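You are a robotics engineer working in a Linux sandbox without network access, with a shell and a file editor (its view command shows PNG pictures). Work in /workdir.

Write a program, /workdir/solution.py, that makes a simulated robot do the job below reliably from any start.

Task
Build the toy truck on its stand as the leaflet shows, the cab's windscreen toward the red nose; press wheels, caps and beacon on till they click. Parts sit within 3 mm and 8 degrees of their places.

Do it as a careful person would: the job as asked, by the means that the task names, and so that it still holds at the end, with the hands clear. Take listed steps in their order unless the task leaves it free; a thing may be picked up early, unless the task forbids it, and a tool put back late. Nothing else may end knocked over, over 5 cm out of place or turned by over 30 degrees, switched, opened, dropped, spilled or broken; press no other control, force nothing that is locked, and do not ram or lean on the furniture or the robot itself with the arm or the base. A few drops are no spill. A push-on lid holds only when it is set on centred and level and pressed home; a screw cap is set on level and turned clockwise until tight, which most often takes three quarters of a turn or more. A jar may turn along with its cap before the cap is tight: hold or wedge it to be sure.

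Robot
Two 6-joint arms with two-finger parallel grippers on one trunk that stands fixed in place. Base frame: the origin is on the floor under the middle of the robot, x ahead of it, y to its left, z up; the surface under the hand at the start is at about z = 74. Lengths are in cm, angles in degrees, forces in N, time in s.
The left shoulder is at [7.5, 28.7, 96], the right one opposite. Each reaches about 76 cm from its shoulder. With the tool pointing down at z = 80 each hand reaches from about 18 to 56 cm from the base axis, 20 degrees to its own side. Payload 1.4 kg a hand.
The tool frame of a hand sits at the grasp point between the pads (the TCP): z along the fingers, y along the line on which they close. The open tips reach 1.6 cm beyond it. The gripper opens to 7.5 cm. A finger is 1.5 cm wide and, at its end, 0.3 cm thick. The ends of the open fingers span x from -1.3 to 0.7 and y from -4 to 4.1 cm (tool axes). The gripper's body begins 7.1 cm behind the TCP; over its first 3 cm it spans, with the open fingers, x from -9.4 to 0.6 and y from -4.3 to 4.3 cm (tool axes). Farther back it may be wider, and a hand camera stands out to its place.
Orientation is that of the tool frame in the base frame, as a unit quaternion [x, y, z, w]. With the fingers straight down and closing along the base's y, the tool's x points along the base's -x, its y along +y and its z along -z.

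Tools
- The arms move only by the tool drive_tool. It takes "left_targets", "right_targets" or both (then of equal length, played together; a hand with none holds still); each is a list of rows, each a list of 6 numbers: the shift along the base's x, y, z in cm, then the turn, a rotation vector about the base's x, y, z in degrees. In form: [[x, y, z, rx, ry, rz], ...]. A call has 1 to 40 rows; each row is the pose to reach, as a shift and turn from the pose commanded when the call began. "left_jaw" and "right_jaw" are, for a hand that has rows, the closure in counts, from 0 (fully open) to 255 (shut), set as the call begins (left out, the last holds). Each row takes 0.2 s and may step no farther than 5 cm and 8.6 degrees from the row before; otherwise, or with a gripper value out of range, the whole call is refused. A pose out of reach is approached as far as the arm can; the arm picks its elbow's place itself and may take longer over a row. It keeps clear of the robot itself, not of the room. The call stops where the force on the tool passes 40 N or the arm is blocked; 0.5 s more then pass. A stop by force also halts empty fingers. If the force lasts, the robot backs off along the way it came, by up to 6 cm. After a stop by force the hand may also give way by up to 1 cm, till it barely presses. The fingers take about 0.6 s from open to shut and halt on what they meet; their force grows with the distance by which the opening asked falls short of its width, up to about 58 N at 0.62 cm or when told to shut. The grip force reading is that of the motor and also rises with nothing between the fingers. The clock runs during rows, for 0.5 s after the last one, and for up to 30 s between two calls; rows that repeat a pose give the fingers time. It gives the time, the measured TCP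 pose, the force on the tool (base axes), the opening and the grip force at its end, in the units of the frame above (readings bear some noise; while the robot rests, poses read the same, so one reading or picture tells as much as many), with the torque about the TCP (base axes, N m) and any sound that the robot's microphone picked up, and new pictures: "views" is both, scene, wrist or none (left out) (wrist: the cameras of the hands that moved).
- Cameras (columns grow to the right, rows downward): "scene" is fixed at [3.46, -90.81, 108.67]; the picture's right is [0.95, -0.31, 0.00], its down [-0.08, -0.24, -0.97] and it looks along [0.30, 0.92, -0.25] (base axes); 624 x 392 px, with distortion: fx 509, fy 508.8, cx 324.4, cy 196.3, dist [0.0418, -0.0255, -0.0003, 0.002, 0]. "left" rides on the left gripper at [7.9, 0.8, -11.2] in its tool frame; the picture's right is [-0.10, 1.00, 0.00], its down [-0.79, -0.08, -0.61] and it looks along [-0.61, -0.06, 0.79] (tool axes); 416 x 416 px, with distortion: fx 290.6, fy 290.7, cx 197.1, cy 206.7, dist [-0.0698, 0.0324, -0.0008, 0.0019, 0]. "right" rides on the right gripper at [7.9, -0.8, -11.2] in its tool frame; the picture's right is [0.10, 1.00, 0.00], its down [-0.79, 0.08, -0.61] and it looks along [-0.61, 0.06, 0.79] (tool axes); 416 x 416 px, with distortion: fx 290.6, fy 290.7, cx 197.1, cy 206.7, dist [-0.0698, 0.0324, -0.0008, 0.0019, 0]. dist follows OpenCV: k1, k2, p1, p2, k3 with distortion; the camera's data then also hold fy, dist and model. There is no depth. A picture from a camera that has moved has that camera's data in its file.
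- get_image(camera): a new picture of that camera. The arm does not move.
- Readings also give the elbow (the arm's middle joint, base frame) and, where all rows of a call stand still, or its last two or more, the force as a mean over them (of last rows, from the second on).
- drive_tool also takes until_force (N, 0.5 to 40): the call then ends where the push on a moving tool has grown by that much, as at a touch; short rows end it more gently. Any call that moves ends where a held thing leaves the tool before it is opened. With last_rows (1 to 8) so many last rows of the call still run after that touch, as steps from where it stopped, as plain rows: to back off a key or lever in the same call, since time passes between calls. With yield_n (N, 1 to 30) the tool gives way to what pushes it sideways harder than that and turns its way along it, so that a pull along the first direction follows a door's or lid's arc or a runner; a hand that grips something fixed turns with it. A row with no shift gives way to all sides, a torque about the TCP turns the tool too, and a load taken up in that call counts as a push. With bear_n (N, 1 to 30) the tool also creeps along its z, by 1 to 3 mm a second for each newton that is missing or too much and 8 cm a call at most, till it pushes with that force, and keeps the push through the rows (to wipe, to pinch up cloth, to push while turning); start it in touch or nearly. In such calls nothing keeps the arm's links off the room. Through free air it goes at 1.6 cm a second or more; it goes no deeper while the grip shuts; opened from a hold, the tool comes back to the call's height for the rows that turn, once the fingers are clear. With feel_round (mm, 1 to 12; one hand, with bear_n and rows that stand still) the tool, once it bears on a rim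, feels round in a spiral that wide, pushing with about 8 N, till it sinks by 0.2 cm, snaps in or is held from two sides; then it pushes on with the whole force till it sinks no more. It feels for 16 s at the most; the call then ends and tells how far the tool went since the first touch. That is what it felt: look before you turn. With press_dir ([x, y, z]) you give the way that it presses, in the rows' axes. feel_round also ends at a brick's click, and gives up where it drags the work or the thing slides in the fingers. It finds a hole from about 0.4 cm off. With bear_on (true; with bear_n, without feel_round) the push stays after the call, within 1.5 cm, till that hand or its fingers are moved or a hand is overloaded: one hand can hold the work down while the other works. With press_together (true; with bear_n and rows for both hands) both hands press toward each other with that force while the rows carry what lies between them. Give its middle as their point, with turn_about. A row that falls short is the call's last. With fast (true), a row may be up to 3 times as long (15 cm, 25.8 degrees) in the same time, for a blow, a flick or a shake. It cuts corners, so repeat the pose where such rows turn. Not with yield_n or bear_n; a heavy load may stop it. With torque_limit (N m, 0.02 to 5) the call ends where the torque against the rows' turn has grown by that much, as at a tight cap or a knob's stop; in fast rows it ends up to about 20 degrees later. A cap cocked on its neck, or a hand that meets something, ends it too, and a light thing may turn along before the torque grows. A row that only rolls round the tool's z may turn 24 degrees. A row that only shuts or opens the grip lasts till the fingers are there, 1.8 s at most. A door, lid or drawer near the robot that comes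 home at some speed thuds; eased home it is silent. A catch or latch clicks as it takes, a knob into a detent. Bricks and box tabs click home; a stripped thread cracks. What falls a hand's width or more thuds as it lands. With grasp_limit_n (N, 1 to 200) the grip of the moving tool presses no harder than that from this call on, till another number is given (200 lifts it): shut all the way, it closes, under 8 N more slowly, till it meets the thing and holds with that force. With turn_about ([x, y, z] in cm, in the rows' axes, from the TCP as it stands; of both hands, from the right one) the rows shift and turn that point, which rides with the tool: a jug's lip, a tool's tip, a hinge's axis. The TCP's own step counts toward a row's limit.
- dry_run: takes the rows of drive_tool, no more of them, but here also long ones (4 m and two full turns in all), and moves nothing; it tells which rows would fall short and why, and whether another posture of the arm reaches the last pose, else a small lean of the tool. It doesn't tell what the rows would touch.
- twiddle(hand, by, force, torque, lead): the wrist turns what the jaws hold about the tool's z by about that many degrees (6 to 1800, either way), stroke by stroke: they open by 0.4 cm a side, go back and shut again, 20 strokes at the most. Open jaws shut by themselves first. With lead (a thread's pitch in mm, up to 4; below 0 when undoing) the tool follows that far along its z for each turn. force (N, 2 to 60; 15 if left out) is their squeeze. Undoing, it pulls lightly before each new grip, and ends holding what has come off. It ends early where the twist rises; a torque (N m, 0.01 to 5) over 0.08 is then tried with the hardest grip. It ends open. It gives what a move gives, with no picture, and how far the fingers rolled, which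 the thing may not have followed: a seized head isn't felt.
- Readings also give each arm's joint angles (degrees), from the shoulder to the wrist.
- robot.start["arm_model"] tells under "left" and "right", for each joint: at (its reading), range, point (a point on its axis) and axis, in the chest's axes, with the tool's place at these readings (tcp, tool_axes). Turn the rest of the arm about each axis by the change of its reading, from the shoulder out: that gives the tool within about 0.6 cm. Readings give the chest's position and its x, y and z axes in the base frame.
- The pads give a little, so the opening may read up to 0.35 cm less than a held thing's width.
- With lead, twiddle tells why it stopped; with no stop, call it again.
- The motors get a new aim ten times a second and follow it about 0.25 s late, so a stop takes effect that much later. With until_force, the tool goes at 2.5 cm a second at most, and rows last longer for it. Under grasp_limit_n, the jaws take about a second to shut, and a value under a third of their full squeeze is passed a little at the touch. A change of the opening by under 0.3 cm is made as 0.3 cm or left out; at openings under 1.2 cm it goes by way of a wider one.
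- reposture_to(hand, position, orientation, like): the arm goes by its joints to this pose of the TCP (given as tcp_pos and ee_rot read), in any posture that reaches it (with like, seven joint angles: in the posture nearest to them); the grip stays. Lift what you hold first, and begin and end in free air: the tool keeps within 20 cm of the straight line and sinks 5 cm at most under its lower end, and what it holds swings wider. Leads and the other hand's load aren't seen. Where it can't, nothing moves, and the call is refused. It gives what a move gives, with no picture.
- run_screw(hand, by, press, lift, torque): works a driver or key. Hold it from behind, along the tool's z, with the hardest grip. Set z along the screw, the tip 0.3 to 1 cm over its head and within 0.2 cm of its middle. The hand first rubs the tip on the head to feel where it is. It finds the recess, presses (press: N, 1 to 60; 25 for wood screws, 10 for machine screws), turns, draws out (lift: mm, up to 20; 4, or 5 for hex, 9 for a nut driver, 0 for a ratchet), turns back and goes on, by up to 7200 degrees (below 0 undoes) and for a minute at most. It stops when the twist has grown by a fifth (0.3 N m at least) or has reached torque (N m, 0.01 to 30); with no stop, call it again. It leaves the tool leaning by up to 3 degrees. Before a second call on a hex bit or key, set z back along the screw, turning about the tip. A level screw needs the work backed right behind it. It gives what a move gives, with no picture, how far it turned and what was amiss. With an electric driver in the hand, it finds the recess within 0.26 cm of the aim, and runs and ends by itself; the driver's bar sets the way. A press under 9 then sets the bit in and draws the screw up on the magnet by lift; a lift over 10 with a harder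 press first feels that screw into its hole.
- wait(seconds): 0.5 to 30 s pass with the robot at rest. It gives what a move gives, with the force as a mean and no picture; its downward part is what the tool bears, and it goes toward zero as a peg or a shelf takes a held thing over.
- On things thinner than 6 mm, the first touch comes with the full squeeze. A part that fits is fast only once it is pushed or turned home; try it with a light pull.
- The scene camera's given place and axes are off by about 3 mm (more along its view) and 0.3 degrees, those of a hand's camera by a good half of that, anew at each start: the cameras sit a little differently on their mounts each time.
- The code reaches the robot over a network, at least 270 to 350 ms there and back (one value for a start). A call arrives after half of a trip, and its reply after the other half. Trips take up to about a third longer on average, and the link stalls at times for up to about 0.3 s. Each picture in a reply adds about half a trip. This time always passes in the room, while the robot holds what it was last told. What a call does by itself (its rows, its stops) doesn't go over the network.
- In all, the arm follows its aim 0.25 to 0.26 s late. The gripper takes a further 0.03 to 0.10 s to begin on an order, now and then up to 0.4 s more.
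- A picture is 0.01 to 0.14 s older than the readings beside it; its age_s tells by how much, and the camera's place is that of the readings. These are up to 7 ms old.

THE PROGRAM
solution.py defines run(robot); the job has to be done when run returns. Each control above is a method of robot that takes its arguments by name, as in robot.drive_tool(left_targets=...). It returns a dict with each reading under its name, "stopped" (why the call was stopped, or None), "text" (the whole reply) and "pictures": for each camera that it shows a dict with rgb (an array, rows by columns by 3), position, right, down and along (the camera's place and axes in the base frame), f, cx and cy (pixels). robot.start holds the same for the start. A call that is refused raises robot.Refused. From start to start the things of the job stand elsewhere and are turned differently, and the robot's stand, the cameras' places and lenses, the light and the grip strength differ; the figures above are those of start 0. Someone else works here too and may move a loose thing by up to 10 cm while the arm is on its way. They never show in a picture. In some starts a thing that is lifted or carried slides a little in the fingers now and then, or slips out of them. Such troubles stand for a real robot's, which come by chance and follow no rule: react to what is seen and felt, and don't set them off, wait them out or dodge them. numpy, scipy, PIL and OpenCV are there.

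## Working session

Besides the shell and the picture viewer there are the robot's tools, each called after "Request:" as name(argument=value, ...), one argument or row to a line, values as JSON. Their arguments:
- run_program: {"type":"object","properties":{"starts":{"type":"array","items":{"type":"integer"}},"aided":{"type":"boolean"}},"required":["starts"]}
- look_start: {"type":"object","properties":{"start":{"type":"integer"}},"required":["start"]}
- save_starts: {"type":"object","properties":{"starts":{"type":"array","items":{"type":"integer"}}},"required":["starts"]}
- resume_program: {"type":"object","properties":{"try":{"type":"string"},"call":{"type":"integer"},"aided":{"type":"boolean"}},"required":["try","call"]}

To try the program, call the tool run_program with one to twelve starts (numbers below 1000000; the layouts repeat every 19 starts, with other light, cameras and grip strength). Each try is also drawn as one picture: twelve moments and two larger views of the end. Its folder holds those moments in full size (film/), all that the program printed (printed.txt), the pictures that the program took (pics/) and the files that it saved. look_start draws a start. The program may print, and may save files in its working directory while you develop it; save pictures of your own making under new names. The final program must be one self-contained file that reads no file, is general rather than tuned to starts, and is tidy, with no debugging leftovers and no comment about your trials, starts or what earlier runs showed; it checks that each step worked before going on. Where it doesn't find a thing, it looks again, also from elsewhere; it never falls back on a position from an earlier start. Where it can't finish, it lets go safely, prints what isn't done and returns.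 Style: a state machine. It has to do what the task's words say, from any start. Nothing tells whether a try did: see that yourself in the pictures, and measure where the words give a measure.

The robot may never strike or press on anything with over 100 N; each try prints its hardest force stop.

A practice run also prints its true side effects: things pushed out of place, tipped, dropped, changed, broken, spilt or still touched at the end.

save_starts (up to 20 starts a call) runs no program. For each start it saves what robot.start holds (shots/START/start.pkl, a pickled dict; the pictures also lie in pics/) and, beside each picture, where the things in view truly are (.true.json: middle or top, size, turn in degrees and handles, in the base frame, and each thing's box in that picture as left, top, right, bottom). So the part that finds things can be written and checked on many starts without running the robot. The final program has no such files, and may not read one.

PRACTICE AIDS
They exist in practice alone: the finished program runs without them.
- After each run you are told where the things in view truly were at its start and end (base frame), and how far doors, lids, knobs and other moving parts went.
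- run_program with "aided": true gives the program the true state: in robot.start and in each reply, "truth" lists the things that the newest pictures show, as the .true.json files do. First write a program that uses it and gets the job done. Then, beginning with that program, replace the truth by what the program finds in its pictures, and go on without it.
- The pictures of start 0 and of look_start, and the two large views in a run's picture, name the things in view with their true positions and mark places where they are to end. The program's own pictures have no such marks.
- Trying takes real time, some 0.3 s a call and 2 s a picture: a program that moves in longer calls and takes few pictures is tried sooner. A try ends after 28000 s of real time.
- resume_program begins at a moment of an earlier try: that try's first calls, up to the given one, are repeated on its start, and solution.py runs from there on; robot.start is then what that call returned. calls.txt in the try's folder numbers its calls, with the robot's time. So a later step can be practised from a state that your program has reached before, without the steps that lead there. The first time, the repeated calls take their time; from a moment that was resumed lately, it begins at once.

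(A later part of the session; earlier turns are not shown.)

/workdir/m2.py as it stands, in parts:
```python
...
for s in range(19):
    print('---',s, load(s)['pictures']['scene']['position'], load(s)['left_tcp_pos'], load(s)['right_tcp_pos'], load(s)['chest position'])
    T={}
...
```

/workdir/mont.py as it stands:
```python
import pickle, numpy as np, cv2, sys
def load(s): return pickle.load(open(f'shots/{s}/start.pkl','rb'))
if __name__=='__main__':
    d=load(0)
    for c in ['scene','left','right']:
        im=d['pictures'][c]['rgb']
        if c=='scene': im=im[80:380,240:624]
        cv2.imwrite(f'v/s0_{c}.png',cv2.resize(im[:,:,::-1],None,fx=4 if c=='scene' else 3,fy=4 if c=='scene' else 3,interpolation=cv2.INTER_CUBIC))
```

```bash
cd /workdir; cat > m3.py <<'E'
from mont import *
from scipy.spatial.transform import Rotation as R
np.set_printoptions(precision=2,suppress=True,linewidth=200)
ims=[]
for s in range(19):
    d=load(s)
    for h in ['left','right']:
        p=d['pictures'][h]; Rt=R.from_quat(d[h+'_ee_rot']).as_matrix(); t=np.array(d[h+'_tcp_pos'])
        print(s,h,p['rgb'].shape[:2],Rt.T@(p['position']-t),Rt.T@p['right'],Rt.T@p['along'],p['f'],p['cx'],p['cy'],p.get('dist'),p.get('model'))
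    p=d['pictures']['scene']; print('    scene',p['rgb'].shape,p['f'],p.get('model'), [k for k in d if 'head' in k], list(d['pictures']))
    im=d['pictures']['right']['rgb'][:,:,::-1]; im=cv2.resize(im,(312,int(312*im.shape[0]/im.shape[1]))); o=np.zeros((312,312,3),np.uint8); o[:im.shape[0]]=im[:312]
    cv2.putText(o,str(s),(10,30),0,1,(0,255,255),2); ims.append(o)
ims.append(ims[0]*0)
cv2.imwrite('v/mr.png',np.vstack([np.hstack(ims[i:i+5]) for i in range(0,20,5)]))
E
python3 m3.py
```

```text
0 left (416, 416) [  7.91   0.77 -11.28] [-0.1  1.   0. ] [-0.61 -0.06  0.79] 290.6 197.1 206.7 [-0.07  0.03 -0.    0.    0.  ] radial
0 right (416, 416) [  7.92  -0.79 -11.36] [ 0.1  1.  -0. ] [-0.61  0.06  0.79] 290.6 197.1 206.7 [-0.07  0.03 -0.    0.    0.  ] radial
    scene (392, 624, 3) 509.0 radial [] ['scene', 'right', 'left']
1 left (416, 416) [  7.89   0.74 -11.26] [-0.1  1.  -0. ] [-0.61 -0.06  0.79] 290.6 197.1 206.7 [-0.07  0.03 -0.    0.    0.  ] radial
1 right (416, 416) [  7.86  -0.76 -11.31] [0.1 1.  0. ] [-0.61  0.06  0.79] 290.6 197.1 206.7 [-0.07  0.03 -0.    0.    0.  ] radial
    scene (392, 624, 3) 529.4 radial [] ['scene', 'right', 'left']
2 left (416, 416) [  7.9    0.75 -11.25] [-0.1  1.   0. ] [-0.61 -0.06  0.79] 290.6 197.1 206.7 [-0.07  0.03 -0.    0.    0.  ] radial
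2 right (416, 416) [  7.86  -0.7  -11.32] [0.1 1.  0. ] [-0.61  0.06  0.79] 290.6 197.1 206.7 [-0.07  0.03 -0.    0.    0.  ] radial
    scene (392, 624, 3) 529.4 radial [] ['scene', 'right', 'left']
3 left (416, 416) [  7.92   0.75 -11.26] [-0.1  1.  -0. ] [-0.61 -0.06  0.79] 290.6 197.1 206.7 [-0.07  0.03 -0.    0.    0.  ] radial
3 right (416, 416) [  7.85  -0.67 -11.37] [0.1 1.  0. ] [-0.61  0.06  0.79] 290.6 197.1 206.7 [-0.07  0.03 -0.    0.    0.  ] radial
    scene (392, 624, 3) 507.0 radial [] ['scene', 'right', 'left']
4 left (416, 416) [  7.89   0.74 -11.25] [-0.1  1.  -0. ] [-0.61 -0.06  0.79] 290.6 197.1 206.7 [-0.07  0.03 -0.    0.    0.  ] radial
4 right (416, 416) [  7.93  -0.82 -11.38] [0.1 1.  0. ] [-0.61  0.06  0.79] 290.6 197.1 206.7 [-0.07  0.03 -0.    0.    0.  ] radial
    scene (392, 624, 3) 495.4 radial [] ['scene', 'right', 'left']
5 left (416, 416) [  7.92   0.76 -11.27] [-0.1  1.   0. ] [-0.61 -0.06  0.79] 290.6 197.1 206.7 [-0.07  0.03 -0.    0.    0.  ] radial
5 right (416, 416) [  7.95  -0.72 -11.37] [0.1 1.  0. ] [-0.61  0.06  0.79] 290.6 197.1 206.7 [-0.07  0.03 -0.    0.    0.  ] radial
    scene (392, 624, 3) 488.3 radial [] ['scene', 'right', 'left']
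6 left (416, 416) [  7.87   0.79 -11.26] [-0.1  1.   0. ] [-0.61 -0.06  0.79] 290.6 197.1 206.7 [-0.07  0.03 -0.    0.    0.  ] radial
6 right (416, 416) [  7.82  -0.74 -11.33] [0.1 1.  0. ] [-0.61  0.06  0.79] 290.6 197.1 206.7 [-0.07  0.03 -0.    0.    0.  ] radial
    scene (392, 624, 3) 529.4 radial [] ['scene', 'right', 'left']
7 left (416, 416) [  7.94   0.77 -11.26] [-0.1  1.   0. ] [-0.61 -0.06  0.79] 290.6 197.1 206.7 [-0.07  0.03 -0.    0.    0.  ] radial
7 right (416, 416) [  7.98  -0.74 -11.34] [ 0.1  1.  -0. ] [-0.61  0.06  0.79] 290.6 197.1 206.7 [-0.07  0.03 -0.    0.    0.  ] radial
    scene (392, 624, 3) 313.6 radial ['head pan, tilt'] ['scene', 'right', 'left']
8 left (416, 416) [  7.92   0.77 -11.26] [-0.1  1.  -0. ] [-0.61 -0.06  0.79] 290.6 197.1 206.7 [-0.07  0.03 -0.    0.    0.  ] radial
8 right (416, 416) [  7.83  -0.77 -11.34] [ 0.1  1.  -0. ] [-0.61  0.06  0.79] 290.6 197.1 206.7 [-0.07  0.03 -0.    0.    0.  ] radial
    scene (392, 624, 3) 529.4 radial [] ['scene', 'right', 'left']
9 left (416, 416) [  7.91   0.8  -11.27] [-0.1  1.  -0. ] [-0.61 -0.06  0.79] 290.6 197.1 206.7 [-0.07  0.03 -0.    0.    0.  ] radial
9 right (416, 416) [  7.84  -0.8  -11.35] [ 0.1  1.  -0. ] [-0.61  0.06  0.79] 290.6 197.1 206.7 [-0.07  0.03 -0.    0.    0.  ] radial
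    scene (392, 624, 3) 529.4 radial [] ['scene', 'right', 'left']
10 left (416, 416) [  7.9    0.8  -11.28] [-0.1  1.   0. ] [-0.61 -0.06  0.79] 290.6 197.1 206.7 [-0.07  0.03 -0.    0.    0.  ] radial
10 right (416, 416) [  7.83  -0.72 -11.35] [ 0.1  1.  -0. ] [-0.61  0.06  0.79] 290.6 197.1 206.7 [-0.07  0.03 -0.    0.    0.  ] radial
    scene (392, 624, 3) 488.2 radial [] ['scene', 'right', 'left']
11 left (416, 416) [  7.91   0.78 -11.28] [-0.1  1.   0. ] [-0.61 -0.06  0.79] 290.6 197.1 206.7 [-0.07  0.03 -0.    0.    0.  ] radial
11 right (416, 416) [  7.87  -0.73 -11.35] [ 0.1   0.99 -0.  ] [-0.61  0.06  0.79] 290.6 197.1 206.7 [-0.07  0.03 -0.    0.    0.  ] radial
    scene (392, 624, 3) 473.3 radial [] ['scene', 'right', 'left']
12 left (416, 416) [  7.89   0.78 -11.24] [-0.1  1.  -0. ] [-0.61 -0.06  0.79] 290.6 197.1 206.7 [-0.07  0.03 -0.    0.    0.  ] radial
12 right (416, 416) [  7.92  -0.7  -11.35] [0.1 1.  0. ] [-0.61  0.06  0.79] 290.6 197.1 206.7 [-0.07  0.03 -0.    0.    0.  ] radial
    scene (392, 624, 3) 509.0 radial [] ['scene', 'right', 'left']
13 left (416, 416) [  7.89   0.74 -11.28] [-0.1  1.  -0. ] [-0.61 -0.06  0.79] 290.6 197.1 206.7 [-0.07  0.03 -0.    0.    0.  ] radial
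13 right (416, 416) [  7.98  -0.83 -11.33] [ 0.1  1.  -0. ] [-0.61  0.06  0.79] 290.6 197.1 206.7 [-0.07  0.03 -0.    0.    0.  ] radial
    scene (392, 624, 3) 529.4 radial [] ['scene', 'right', 'left']
14 left (416, 416) [  7.88   0.78 -11.25] [-0.1  1.   0. ] [-0.61 -0.06  0.79] 290.6 197.1 206.7 [-0.07  0.03 -0.    0.    0.  ] radial
14 right (416, 416) [  7.9   -0.85 -11.36] [0.1 1.  0. ] [-0.61  0.06  0.79] 290.6 197.1 206.7 [-0.07  0.03 -0.    0.    0.  ] radial
    scene (392, 624, 3) 529.4 radial [] ['scene', 'right', 'left']
15 left (416, 416) [  7.91   0.76 -11.3 ] [-0.1  1.   0. ] [-0.61 -0.06  0.79] 290.6 197.1 206.7 [-0.07  0.03 -0.    0.    0.  ] radial
15 right (416, 416) [  7.91  -0.73 -11.31] [0.1 1.  0. ] [-0.61  0.06  0.79] 290.6 197.1 206.7 [-0.07  0.03 -0.    0.    0.  ] radial
    scene (392, 624, 3) 435.4 radial [] ['scene', 'right', 'left']
16 left (416, 416) [  7.92   0.75 -11.3 ] [-0.1  1.  -0. ] [-0.61 -0.06  0.79] 290.6 197.1 206.7 [-0.07  0.03 -0.    0.    0.  ] radial
16 right (416, 416) [  7.89  -0.7  -11.34] [0.1 1.  0. ] [-0.61  0.06  0.79] 290.6 197.1 206.7 [-0.07  0.03 -0.    0.    0.  ] radial
    scene (392, 624, 3) 529.4 radial [] ['scene', 'right', 'left']
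17 left (416, 416) [  7.91   0.79 -11.27] [-0.1  1.   0. ] [-0.61 -0.06  0.79] 290.6 197.1 206.7 [-0.07  0.03 -0.    0.    0.  ] radial
17 right (416, 416) [  7.94  -0.68 -11.37] [0.1 1.  0. ] [-0.61  0.06  0.79] 290.6 197.1 206.7 [-0.07  0.03 -0.    0.    0.  ] radial
    scene (392, 624, 3) 472.2 radial [] ['scene', 'right', 'left']
18 left (416, 416) [  7.89   0.78 -11.28] [-0.1  1.  -0. ] [-0.61 -0.06  0.79] 290.6 197.1 206.7 [-0.07  0.03 -0.    0.    0.  ] radial
18 right (416, 416) [  7.84  -0.82 -11.32] [0.1 1.  0. ] [-0.61  0.06  0.79] 290.6 197.1 206.7 [-0.07  0.03 -0.    0.    0.  ] radial
    scene (392, 624, 3) 529.4 radial [] ['scene', 'right', 'left']
```

View /workdir/v/mr.png

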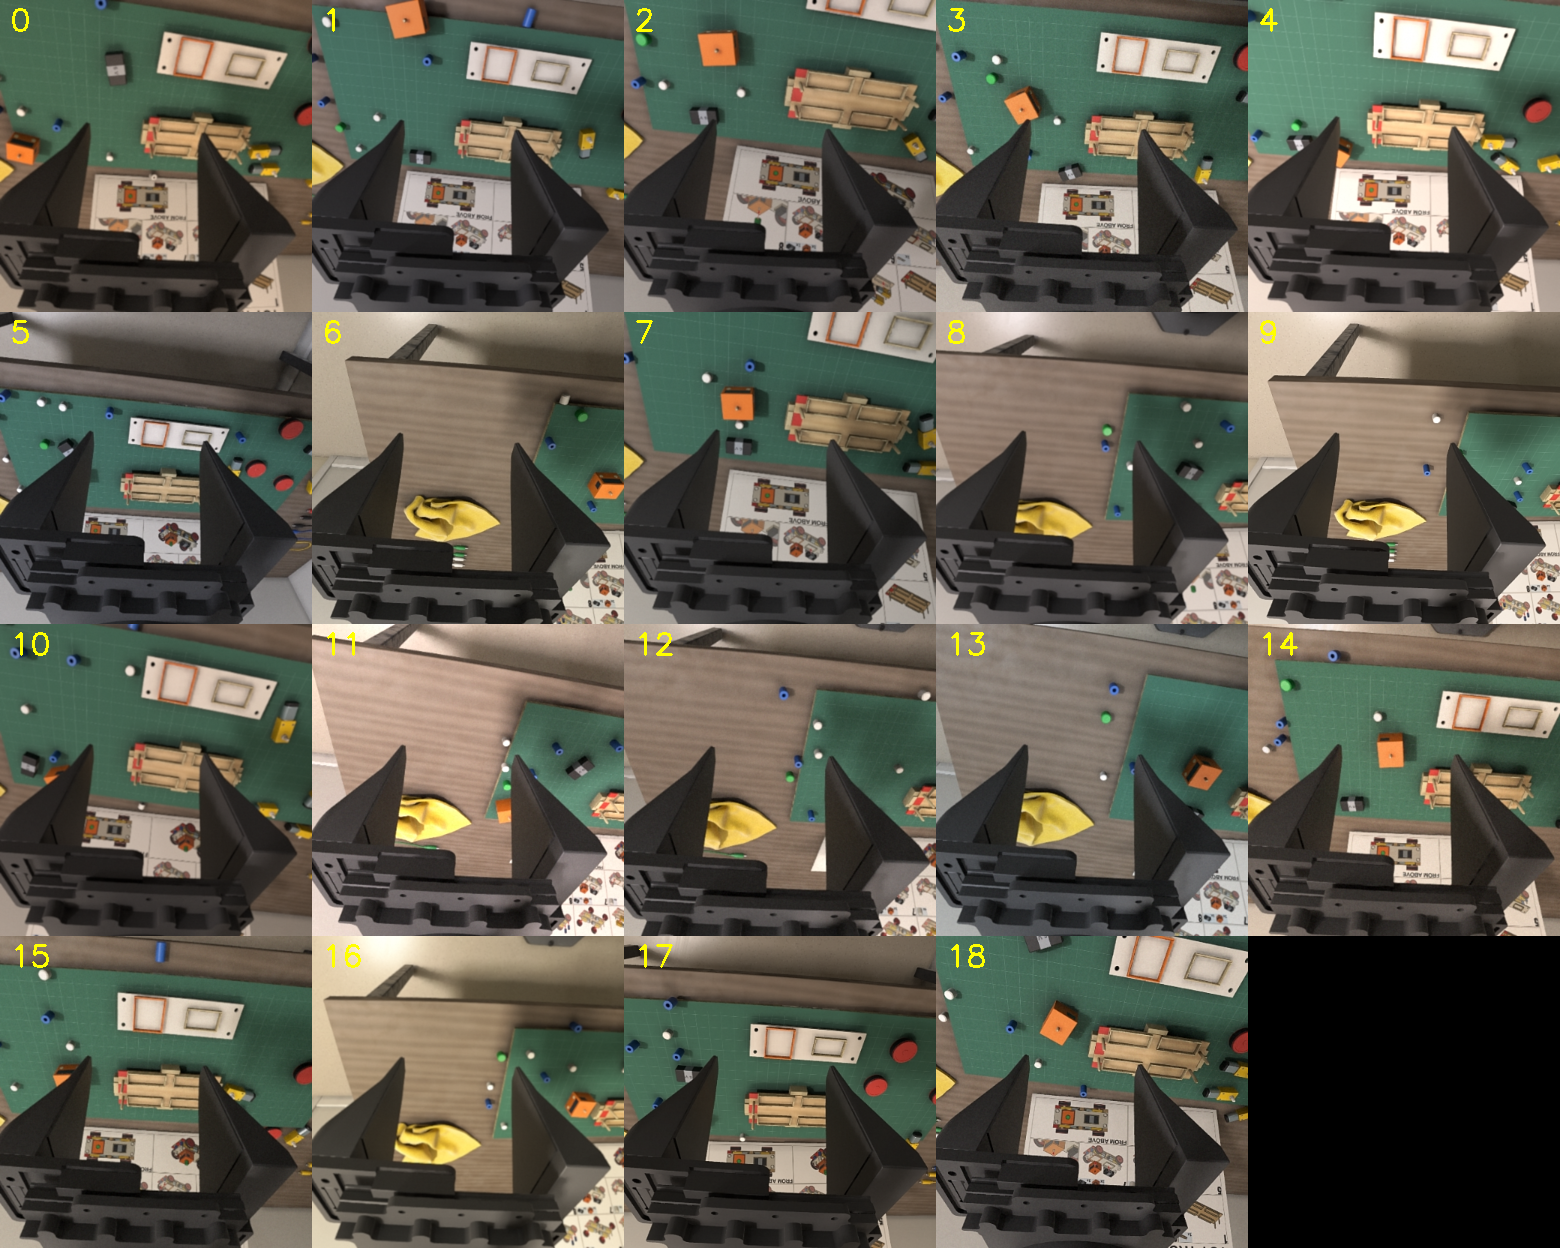

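View /workdir/runs/002_start7/pics/000_scene.png

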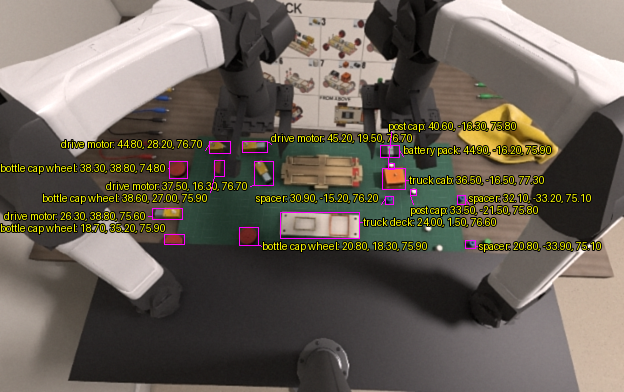

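```bash
cd /workdir; cat > geo.py <<'E'
import numpy as np, cv2, json, pickle
from scipy.spatial.transform import Rotation as Rot
np.set_printoptions(precision=3,suppress=True,linewidth=200)
class Cam:
    def __init__(s,p):
        s.pos=np.array(p['position'],float)
        R=np.array([p['right'],p['down'],p['along']],float).T
        u,_,v=np.linalg.svd(R); s.R=u@v
        s.K=np.array([[p['f'],0,p['cx']],[0,p.get('fy',p['f']),p['cy']],[0,0,1.]]); s.dist=np.array(p.get('dist',[0]*5),float)
        s.rgb=p.get('rgb')
    def proj(s,P):
        P=np.atleast_2d(np.array(P,float)); q=(P-s.pos)@s.R
        return cv2.projectPoints(q,np.zeros(3),np.zeros(3),s.K,s.dist)[0][:,0]
    def ray(s,uv):
        uv=np.atleast_2d(np.array(uv,float)); n=cv2.undistortPoints(uv[:,None],s.K,s.dist)[:,0]
        d=np.c_[n,np.ones(len(n))]@s.R.T
        return d/np.linalg.norm(d,axis=1)[:,None]
    def at_z(s,uv,z):
        d=s.ray(uv); return s.pos+d*((z-s.pos[2])/d[:,2])[:,None]
def loadcam(png):
    p=json.load(open(png[:-4]+'.json')); p['rgb']=cv2.imread(png)[:,:,::-1].copy(); return Cam(p)
def tri(cams,uvs):
    A=np.zeros((3,3)); b=np.zeros(3)
    for c,uv in zip(cams,uvs):
        d=c.ray(uv)[0]; M=np.eye(3)-np.outer(d,d); A+=M; b+=M@c.pos
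    return np.linalg.solve(A,b)
E
python3 -c "
from geo import *
c=loadcam('shots/0/pics/000_scene.png')
b=c.at_z([[504,270],[396.5,204]],74);print(b)
for uv,y in (([596,112],b[0,1]),([456.5,96.5],b[1,1])):
    d=c.ray(uv)[0]; print(c.pos+d*(y-c.pos[1])/d[1])
print('mat',c.at_z([[240+445/4,80+1045/4],[240+1238/4,80+908/4],[240+62/4,80+490/4],[240+520/4,80+455/4]],75.1))
print('posts',c.at_z([[240+478/4,80+482/4],[240+545/4,80+475/4],[240+614/4,80+570/4],[240+691/4,80+568/4]],81))
"
```

```text
[[ 57.941 -22.373  74.   ]
 [ 58.858  21.536  74.   ]]
[ 72.989 -22.373 100.38 ]
[ 74.023  21.536 100.302]
mat [[ 24.054 -37.846  75.1  ]
 [ 53.938 -37.641  75.1  ]
 [ 24.533  29.927  75.1  ]
 [ 54.855  29.238  75.1  ]]
posts [[ 41.583   3.639  81.   ]
 [ 45.433   3.862  81.   ]
 [ 41.808 -12.12   81.   ]
 [ 45.203 -12.899  81.   ]]
```

```bash
cd /workdir; cat > xlib.py <<'E'
import numpy as np, pickle, time
from scipy.spatial.transform import Rotation as Rot
np.set_printoptions(precision=2,suppress=True,linewidth=200)
DOWN=np.array([[-1,0,0],[0,1,0],[0,0,-1.]])
def rv(*v): return Rot.from_rotvec(np.radians(v)).as_matrix()
class Arm:
    def __init__(s,robot,h):
        s.robot,s.h=robot,h; s.r=robot.start
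        s.p=np.array(s.r[h+'_tcp_pos'],float); s.R=Rot.from_quat(s.r[h+'_ee_rot']).as_matrix()
    def meas(s): return np.array(s.r[s.h+'_tcp_pos']),Rot.from_quat(s.r[s.h+'_ee_rot']).as_matrix()
    def go(s,p=None,R=None,views='none',v=3.0,w=7.0,hold=1,jaw=None,**kw):
        p=s.p if p is None else np.array(p,float); R=s.R if R is None else R
        d=p-s.p; a=np.degrees(Rot.from_matrix(R@s.R.T).as_rotvec())
        n=int(max(1,np.ceil(np.linalg.norm(d)/v),np.ceil(np.linalg.norm(a)/w)))
        rows=[[*(d*k/n),*(a*k/n)] for k in range(1,n+1)]; rows+= [rows[-1]]*hold
        args={s.h+'_targets':[[float(x) for x in r] for r in rows],'views':views,**kw}
        if jaw is not None: args[s.h+'_jaw']=jaw
        s.r=s.robot.drive_tool(**args); s.p,s.R=p,R
        mp,mR=s.meas()
        print(s.h,'t',s.r['clock'],'cmd',p,'err',mp-p,np.degrees(Rot.from_matrix(mR@R.T).as_rotvec()),'F',s.r[s.h+'_ft_force'],'w',s.r[s.h+'_grip_width'],'stop',s.r['stopped'],'q',s.r[s.h+'_joint angles'])
        return s.r
E
cat xlib.py > solution.py; cat >> solution.py <<'E'
def run(robot):
    L,Rr=Arm(robot,'left'),Arm(robot,'right')
    print(dir(robot))
    L.go([30,35,100],DOWN)
    n=np.array([-.866,0,.5]); up=np.array([.5,0,.866]); o=np.array([58.4,0,74])
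    R=rv(0,-38,0)@DOWN
    def look(A,y,h):
        cam=o+up*h+[0,y,0]+n*17.5
        r=A.go(cam-R@np.array([7.9,0,-11.2]),R,views='wrist')
    for y,h in [(-5.5,15),(-16,15),(-16,23),(-5.5,23),(-10,8)]: look(Rr,y,h)
    Rr.go([30,-35,100],DOWN)
    for y,h in [(5.5,15),(16,15),(16,23),(5.5,23),(10,8)]: look(L,y,h)
    L.go([30,35,100],DOWN)
    for p,R in [([44,-3.5,90],DOWN),([44,-10,86],DOWN),([44,3,86],DOWN),([42,-8,88],rv(0,0,90)@DOWN),([42,0,88],rv(0,0,90)@DOWN),([40,-8,84],rv(0,-25,0)@DOWN),([40,2,84],rv(0,-25,0)@DOWN)]:
        r=Rr.go(p,R,views='both')
    print(r['text']); print(r.keys()); print(r.get('truth'))
E
```

```text
(no output)
```

Request:
run_program(
  starts=[0],
  aided=true,
)

```text
start 0: the program ran to its end; ended at 52 s after 20 calls; force stops 0; side effects: none; picture: runs/003_start0/film.png
truly, at the start (base frame, cm): drive motor middle [36.8, 27.0, 76.7], turned -163.0 degrees; drive motor middle [45.0, 12.2, 76.7], turned 100.0 degrees; drive motor middle [55.2, 33.3, 75.6], turned 73.0 degrees; drive motor middle [50.2, 14.5, 76.7], turned -85.0 degrees; spacer middle [21.6, -25.3, 74.6], turned 93.0 degrees; spacer middle [23.7, -21.1, 76.2], turned 123.0 degrees; spacer middle [41.7, -39.2, 75.1], turned 164.0 degrees; spacer middle [42.7, -28.6, 76.2], turned -95.0 degrees; truck deck middle [29.0, -3.5, 76.6], turned -91.0 degrees; truck cab middle [48.2, -35.5, 77.3], turned 166.0 degrees; battery pack middle [31.9, -18.9, 75.9], turned 12.0 degrees; bottle cap wheel middle [26.7, 21.5, 75.9], turned -105.0 degrees; bottle cap wheel middle [24.2, 11.0, 75.9], turned 102.0 degrees; bottle cap wheel middle [36.5, 34.7, 74.8], turned -60.0 degrees; bottle cap wheel middle [35.8, 16.0, 75.9], turned -90.0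 degrees; post cap middle [55.7, -9.7, 74.9], turned 34.0 degrees
truly, at the end (base frame, cm): drive motor middle [36.8, 27.0, 76.7], turned -163.0 degrees; drive motor middle [45.0, 12.2, 76.7], turned 100.0 degrees; drive motor middle [55.2, 33.3, 75.6], turned 73.0 degrees; drive motor middle [50.2, 14.5, 76.7], turned -85.0 degrees; spacer middle [21.6, -25.3, 74.6], turned 93.0 degrees; spacer middle [23.7, -21.1, 76.2], turned 123.0 degrees; spacer middle [41.7, -39.2, 75.1], turned 164.0 degrees; spacer middle [42.7, -28.6, 76.2], turned -95.0 degrees; truck deck middle [29.0, -3.5, 76.6], turned -91.0 degrees; truck cab middle [48.2, -35.5, 77.3], turned 166.0 degrees; battery pack middle [31.9, -18.9, 75.9], turned 12.0 degrees; bottle cap wheel middle [26.7, 21.5, 75.9], turned -105.0 degrees; bottle cap wheel middle [24.2, 11.0, 75.9], turned 102.0 degrees; bottle cap wheel middle [36.5, 34.7, 74.8], turned -60.0 degrees; bottle cap wheel middle [35.8, 16.0, 75.9], turned -90.0 degrees; post cap middle [55.7, -9.7, 74.9], turned 34.0 degrees
t', 'left_ft_force', 'left_ft_torque', 'left_grip_width', 'left_finger_force', 'left_joint angles', 'left_elbow', 'right_tcp_pos', 'right_ee_rot', 'right_ft_force', 'right_ft_torque', 'right_grip_width', 'right_finger_force', 'right_joint angles', 'right_elbow', "right joints allow a turn about the tool's z of", 'chest position', 'chest axes', 'truth', 'pictures'])
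[{'name': 'drive motor', 'centre': [36.8, 27.0, 76.7], 'size': [6.3, 2.2, 3.2], 'yaw': -163.0, 'tilt': 0, 'foot_top_z': [75.1, 78.3]}, {'name': 'drive motor', 'centre': [45.0, 12.2, 76.7], 'size': [6.3, 2.2, 3.2], 'yaw': 100.0, 'tilt': 0, 'foot_top_z': [75.1, 78.3]}, {'name': 'drive motor', 'centre': [55.2, 33.3, 75.6], 'size': [6.3, 2.2, 3.2], 'yaw': 73.0, 'tilt': 0, 'foot_top_z': [74.0, 77.2]}, {'name': 'drive motor', 'centre': [50.2, 14.5, 76.7], 'size': [6.3, 2.2, 3.2], 'yaw': -85.0, 'tilt': 0, 'foot_top_z': [75.1, 78.3]}, {'name': 'spacer', 'centre': [21.6, -25.3, 74.6], 'size': [1.3, 1.3, 2.3], 'yaw': 93.0, 'tilt': 90, 'foot_top_z': [73.8, 75.4]}, {'name': 'spacer', 'centre': [23.7, -21.1, 76.2], 'size': [1.3, 1.3, 2.3], 'yaw': 123.0, 'tilt': 0, 'foot_top_z': [75.1, 77.4]}, {'name': 'spacer', 'centre': [41.7, -39.2, 75.1], 'size': [1.3, 1.3, 2.3], 'yaw': 164.0, 'tilt': 0, 'foot_top_z': [74.0, 76.3]}, {'name': 'spacer', 'centre': [42.7, -28.6, 76.2], 'size': [1.3, 1.3, 2.3], 'yaw': -95.0, 'tilt': 0, 'foot_top_z': [75.1, 77.4]}, {'name': 'truck deck', 'centre': [29.0, -3.5, 76.6], 'size': [18.6, 5.6, 1.0], 'yaw': -91.0, 'tilt': 0, 'foot_top_z': [76.1, 77.1]}, {'name': 'truck cab', 'centre': [48.2, -35.5, 77.3], 'size': [4.0, 4.6, 4.4], 'yaw': 166.0, 'tilt': 0, 'foot_top_z': [75.1, 79.5]}, {'name': 'battery pack', 'centre': [31.9, -18.9, 75.9], 'size': [4.6, 2.6, 1.7], 'yaw': 12.0, 'tilt': 0, 'foot_top_z': [75.1, 76.8]}, {'name': 'bottle cap wheel', 'centre': [26.7, 21.5, 75.9], 'size': [4.2, 4.2, 1.6], 'yaw': -105.0, 'tilt': 0, 'foot_top_z': [75.1, 76.7]}, {'name': 'bottle cap wheel', 'centre': [24.2, 11.0, 75.9], 'size': [4.2, 4.2, 1.6], 'yaw': 102.0, 'tilt': 0, 'foot_top_z': [75.1, 76.7]}, {'name': 'bottle cap wheel', 'centre': [36.5, 34.7, 74.8], 'size': [4.2, 4.2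, 1.6], 'yaw': -60.0, 'tilt': 0, 'foot_top_z': [74.0, 75.6]}, {'name': 'bottle cap wheel', 'centre': [35.8, 16.0, 75.9], 'size': [4.2, 4.2, 1.6], 'yaw': -90.0, 'tilt': 0, 'foot_top_z': [75.1, 76.7]}, {'name': 'post cap', 'centre': [55.7, -9.7, 74.9], 'size': [1.3, 1.3, 1.4], 'yaw': 34.0, 'tilt': 149, 'foot_top_z': [73.9, 75.9]}]
```

```bash
cd /workdir; ls runs/003_start0 runs/003_start0/pics | tr '\n' ' '; cut -c1-250 runs/003_start0/printed.txt | head -50; head -c 600 runs/003_start0/calls.txt
cat > sheet.py <<'E'
import sys,cv2,numpy as np,os
def sheet(files,out,cols=3,scale=1.25,crop=None):
    ims=[]
    for f in files:
        im=cv2.imread(f) if isinstance(f,str) else f
        if crop: im=im[crop[1]:crop[3],crop[0]:crop[2]]
        im=cv2.resize(im,None,fx=scale,fy=scale,interpolation=cv2.INTER_CUBIC)
        if isinstance(f,str): cv2.putText(im,os.path.basename(f)[:-4],(4,14),0,.5,(0,255,255),1)
        ims.append(im)
    H=max(i.shape[0] for i in ims); W=max(i.shape[1] for i in ims)
    rows=(len(ims)+cols-1)//cols; o=np.zeros((rows*H,cols*W,3),np.uint8)
    for k,i in enumerate(ims): o[k//cols*H:k//cols*H+i.shape[0],k%cols*W:k%cols*W+i.shape[1]]=i
    cv2.imwrite(out,o)
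if __name__=='__main__':
    a=sys.argv; crop=[int(x) for x in a[4].split(',')] if a[4]!='-' else None
    sheet(a[5:],a[1],int(a[2]),float(a[3]),crop)
E
```

```text
runs/003_start0: calls.txt film film.png pics printed.txt solution.py  runs/003_start0/pics: 000_left.json 000_left.png 000_right.json 000_right.png 000_scene.json 000_scene.png 002_right.json 002_right.png 004_right.json 004_right.png 005_right.json 005_right.png 006_right.json 006_right.png 007_right.json 007_right.png 010_left.json 010_left.png 012_left.json 012_left.png 013_left.json 013_left.png 014_left.json 014_left.png 015_left.json 015_left.png 018_right.json 018_right.png 018_scene.json 018_scene.png 019_right.json 019_right.png 019_scene.json 019_scene.png 020_right.json 020_right.png 020_scene.json 020_scene.png 021_right.json 021_right.png 021_scene.json 021_scene.png 022_right.json 022_right.png 022_scene.json 022_scene.png 023_right.json 023_right.png 023_scene.json 023_scene.png 024_right.json 024_right.png 024_scene.json 024_scene.png ['Refused', '__class__', '__delattr__', '__dict__', '__dir__', '__doc__', '__eq__', '__firstlineno__', '__format__', '__ge__', '__getattr__', '__getattribute__', '__getstate__', '__gt__', '__hash__', '__init__', '__init_subclass__', '__le__', '__lt__
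left t 2.9 cmd [ 30.  35. 100.] err [-0.22  0.02 -0.14] [0.46 0.23 0.46] F [-1.0, -0.4, -1.1] w 7.51 stop None q [-9.8, 3.3, 0.0, 97.1, 79.8, 90.5, -9.5]
right t 6.1 cmd [63.87 -5.5  91.78] err [-3.98 -1.07 -0.4 ] [-0.18  5.37 -0.18] F [2.6, 0.4, -2.4] w 7.51 stop None q [25.8, 67.8, 0.0, 17.1, 65.2, 103.9, 22.2]
right t 8.1 cmd [ 63.87 -16.    91.78] err [-3.17 -1.14  1.1 ] [ 0.4   2.36 -0.47] F [-6.2, -1.8, -1.2] w 7.51 stop None q [14.8, 45.3, 0.0, 57.3, 42.5, 98.5, 12.7]
right t 9.6 cmd [ 67.87 -16.    98.71] err [-5.87 -1.19 -3.18] [-0.36  5.59 -0.37] F [3.4, 1.1, -1.1] w 7.51 stop None q [14.3, 62.8, 0.0, 17.1, 68.6, 98.1, 12.2]
right t 10.8 cmd [67.87 -5.5  98.71] err [ -5.24 -10.34  -1.63] [0.58 2.25 0.08] F [-1.2, -0.7, 1.6] w 7.51 stop None q [15.5, 62.4, 0.0, 15.6, 67.1, 98.5, 12.8]
right t 13.2 cmd [ 60.37 -10.    85.72] err [ -5.61 -10.44  -2.43] [ 0.    4.03 -0.36] F [-3.0, -1.3, 0.2] w 7.51 stop None q [12.6, 36.4, 0.0, 94.5, 15.7, 97.2, 10.8]
right t 17.2 cmd [ 30. -35. 100.] err [ -5.44 -10.26  -2.45] [ 0.46  3.21 -0.46] F [0.8, 0.7, -1.2] w 7.51 stop None q [-32.8, 3.4, 0.0, 102.7, 76.7, 91.4, -32.4]
left t 21.3 cmd [63.87  5.5  91.78] err [-2.54  1.91  0.37] [-0.21  2.36 -0.44] F [3.7, -0.4, 0.9] w 7.51 stop None q [24.5, 64.6, 0.0, 22.9, 59.3, 103.6, 20.2]
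left t 23.2 cmd [63.87 16.   91.78] err [-2.15  1.82  0.33] [-0.    2.36  0.36] F [4.8, -1.4, 0.3] w 7.51 stop None q [13.8, 48.3, 0.0, 53.9, 43.1, 98.3, 11.7]
left t 24.6 cmd [67.87 16.   98.71] err [-4.43  1.84 -3.15] [0.07 2.83 0.51] F [4.4, -1.2, -1.2] w 7.51 stop None q [13.4, 62.1, 0.0, 19.7, 63.9, 97.9, 11.3]
left t 25.7 cmd [67.87  5.5  98.71] err [-4.34 11.49 -2.76] [-0.22  1.89 -0.07] F [-2.9, 0.4, 0.3] w 7.51 stop None q [14.2, 62.5, 0.0, 18.2, 64.0, 98.1, 11.5]
left t 28.1 cmd [60.37 10.   85.72] err [-4.55 11.79 -3.1 ] [-0.04  2.47  0.47] F [1.9, -0.5, -0.4] w 7.51 stop None q [10.7, 37.7, 0.0, 94.8, 12.5, 96.4, 9.1]
left t 32.0 cmd [ 30.  35. 100.] err [-4.55 11.2  -3.3 ] [-0.46  2.18  0.57] F [0.1, 0.3, -1.4] w 7.51 stop None q [-33.7, 5.6, 0.0, 102.1, 74.4, 90.9, -33.2]
right t 35.5 cmd [44.  -3.5 90. ] err [ -5.57 -10.82  -2.23] [0.   2.98 0.23] F [-3.3, -1.6, -0.2] w 7.51 stop None q [22.6, 34.0, 0.0, 84.3, 64.4, 88.8, 22.4]
right t 37.3 cmd [ 44. -10.  86.] err [ -5.69 -10.47  -2.37] [ 0.11  3.78 -0.46] F [3.7, 1.5, -0.5] w 7.51 stop None q [14.1, 33.6, 0.0, 95.2, 54.9, 89.0, 14.4]
right t 39.6 cmd [44.  3. 86.] err [ -5.4  -10.59  -2.27] [0.   3.21 0.23] F [-3.7, -2.1, 0.1] w 7.51 stop None q [30.6, 44.0, 0.0, 77.1, 61.7, 88.4, 30.4]
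right t 43.5 cmd [42. -8. 88.] err [ -5.67 -10.44  -2.45] [-3.49  0.41 -0.41] F [3.2, 1.1, -0.6] w 7.51 stop None q [29.1, 23.3, 0.0, 106.3, 52.5, 92.8, -60.5]
right t 45.4 cmd [42.  0. 88.] err [ -5.32 -10.43  -2.52] [-3.4  -0.16  0.16] F [-2.0, -2.9, -0.4] w 7.51 stop None q [39.2, 32.6, 0.0, 92.1, 57.4, 92.7, -50.9]
right t 49.5 cmd [40. -8. 84.] err [ -5.71 -10.42  -2.41] [-0.12  3.91  0.56] F [2.1, 1.2, 0.1] w 7.51 stop None q [23.7, 11.0, 0.0, 132.8, 16.6, 98.2, 21.7]
right t 51.7 cmd [40.  2. 84.] err [ -5.62 -10.61  -2.45] [0.37 3.44 0.44] F [-1.0, -0.5, -0.2] w 7.51 stop None q [38.9, 20.7, 0.0, 119.5, 22.4, 102.9, 36.5]
clock: 51.7
left_tcp_pos: [25.48, 46.2, 96.75]
left_ee_rot: [-0.004, 1.0, -0.003, -0.018]
left_ft_force: [-0.1, -0.4, 0.1]
left_ft_torque: [0.0, 0.0, 0.02]
left_grip_width: 7.51
left_finger_force: 0.1
left_joint angles: [-33.7, 5.5, 0.0, 102.0, 74.4, 90.9, -33.2]
left_elbow: [9.79, 32.5, 122.3]
right_tcp_pos: [34.38, -8.61, 81.55]
right_ee_rot: [-0.003, 0.982, 0.004, 0.187]
right_ft_force: [-1.0, -0.5, -0.2]
right_ft_torque: [0.02, -0.01, 0.06]
right_grip_width: 7.51
right_finger_force: 0.1
right_joint angles: [38.9, 20.7, 0.0, 119.5, 22.4, 102.9, 36.5]
right_elbow: [14.81, -22.91, 120.7]
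right joints allow a turn about the tool's z of: [80.0, -160.0]
chest position: [-0.01, -0.03, 95.99]
chest axes: [[1.0, 0.0, 0.0], [0.0, 1.0, 0.0], [0.0, 0.0, 1.0]]
dict_keys(['stopped', 'text', 'clock', 'left_tcp_pos', 'left_ee_rot', 'left_ft_force', 'left_ft_torque', 'left_grip_width', 'left_finger_force', 'left_joint angles', 'left_elbow', 'right_tcp_pos', 'right_ee_rot', 'right_ft_force', 'right_ft_torque', 
[{'name': 'drive motor', 'centre': [36.8, 27.0, 76.7], 'size': [6.3, 2.2, 3.2], 'yaw': -163.0, 'tilt': 0, 'foot_top_z': [75.1, 78.3]}, {'name': 'drive motor', 'centre': [45.0, 12.2, 76.7], 'size': [6.3, 2.2, 3.2], 'yaw': 100.0, 'tilt': 0, 'foot_top_z
1 2.9 s drive_tool
2 6.1 s drive_tool
3 8.1 s drive_tool
4 9.6 s drive_tool
5 10.8 s drive_tool
6 13.2 s drive_tool
7 17.2 s drive_tool
8 21.3 s drive_tool
9 23.2 s drive_tool
10 24.6 s drive_tool
11 25.7 s drive_tool
12 28.1 s drive_tool
13 32.0 s drive_tool
14 35.5 s drive_tool
15 37.3 s drive_tool
16 39.6 s drive_tool
17 43.5 s drive_tool
18 45.4 s drive_tool
19 49.5 s drive_tool
20 51.7 s drive_tool
```

```bash
cd /workdir; p=runs/003_start0/pics; python3 sheet.py v/a.png 2 2.0 0,0,416,330 $p/010_left.png $p/013_left.png $p/002_right.png $p/005_right.png; python3 sheet.py v/b.png 2 2.0 0,0,416,330 $p/012_left.png $p/015_left.png $p/004_right.png $p/007_right.png
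```

```text
(no output)
```

View /workdir/v/a.png

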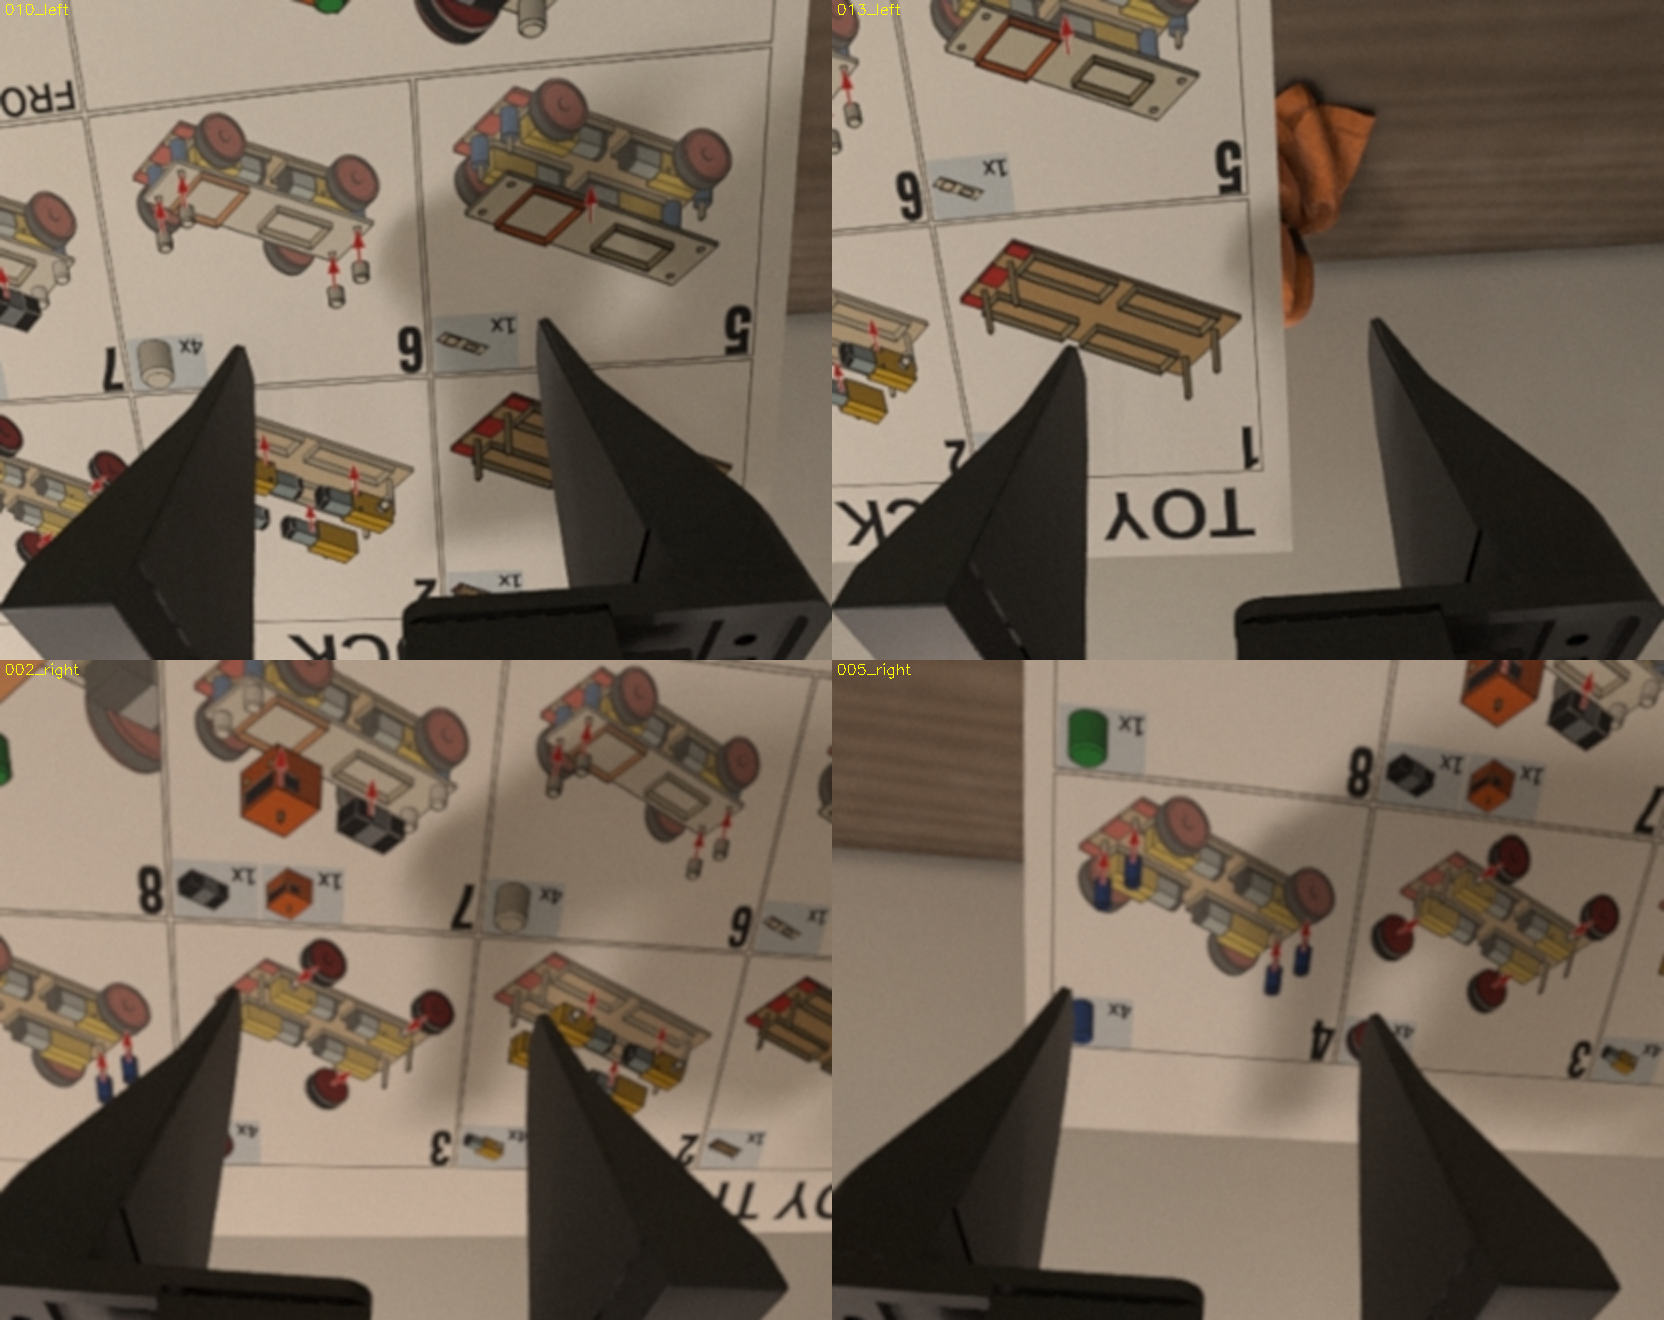

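View /workdir/v/b.png

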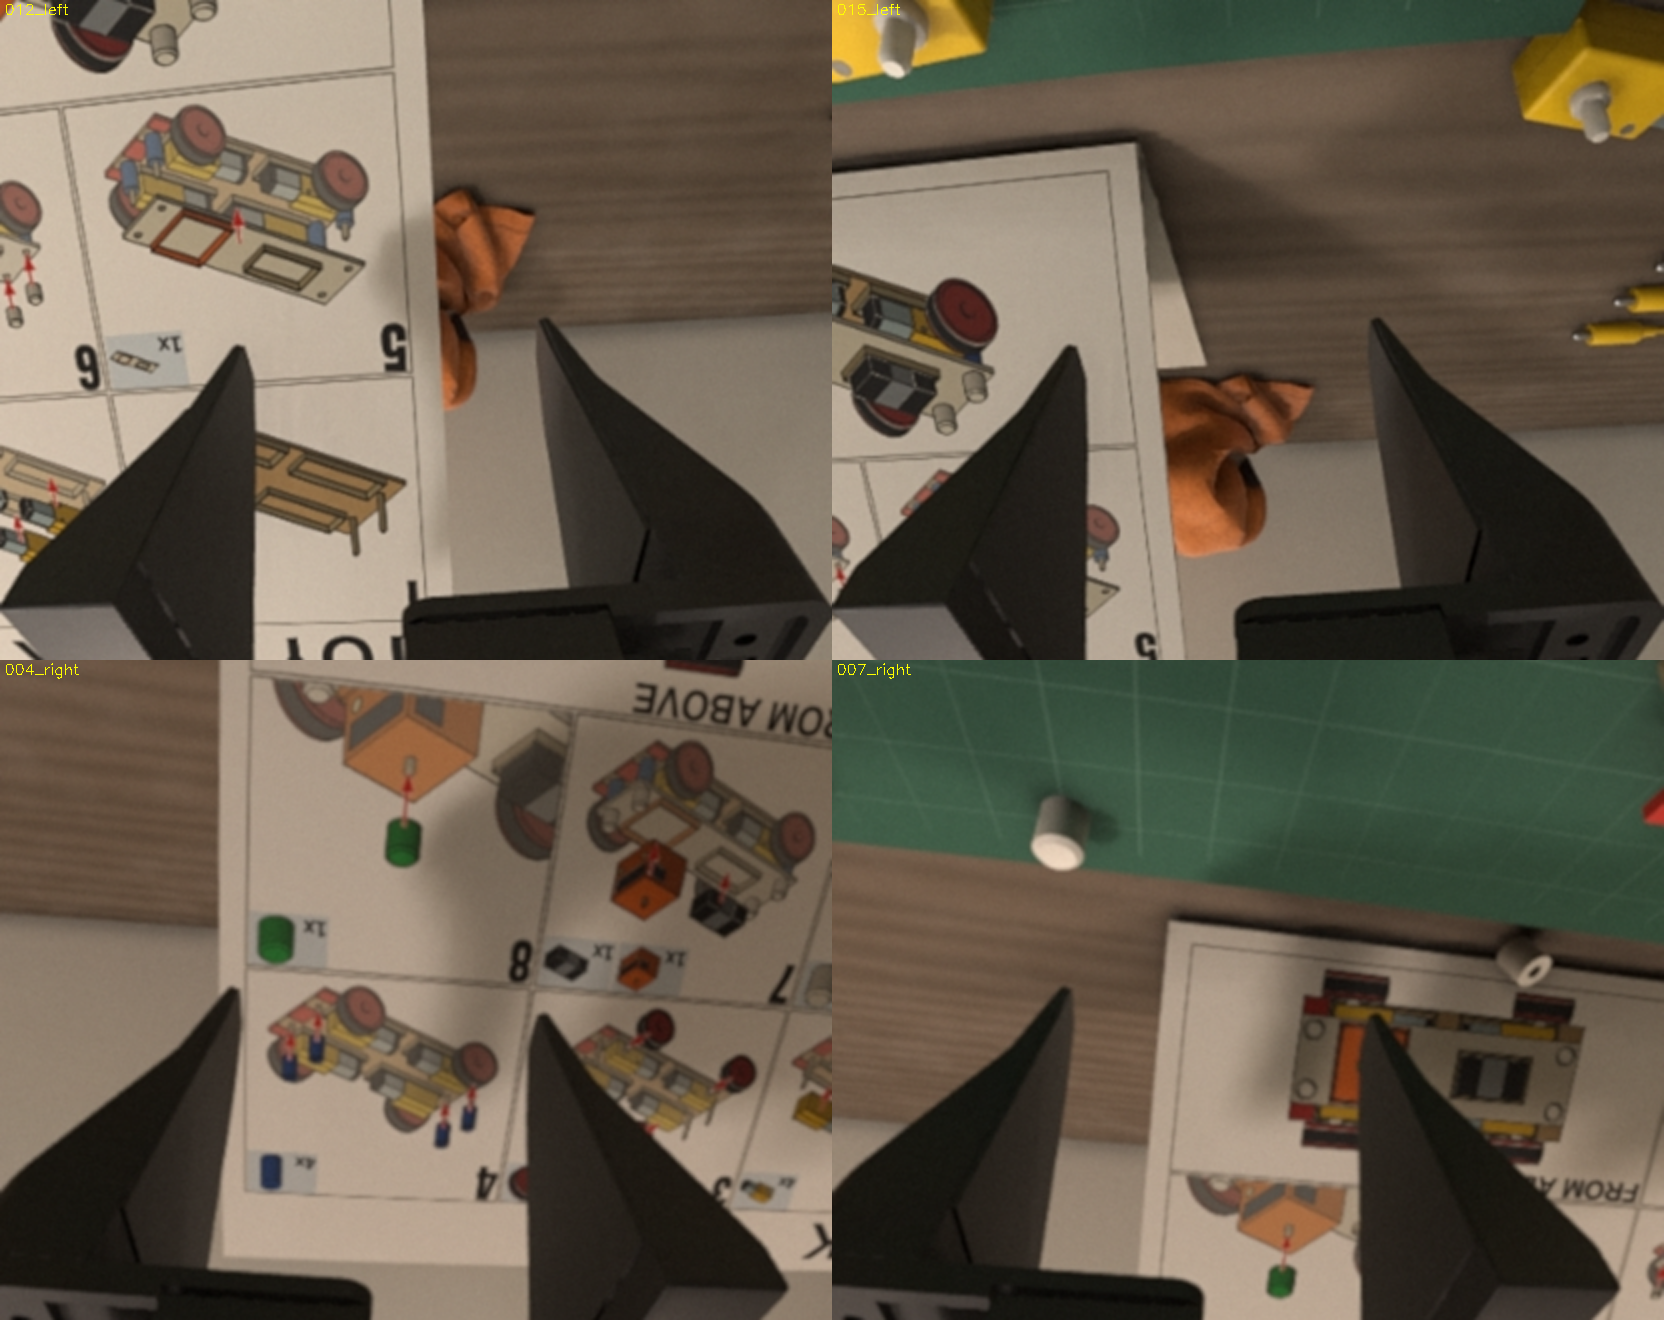

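```bash
cd /workdir; p=runs/003_start0/pics; python3 sheet.py v/a.png 2 2.0 0,0,416,330 $p/020_right.png $p/022_right.png $p/023_right.png $p/024_right.png
```

```text
(no output)
```

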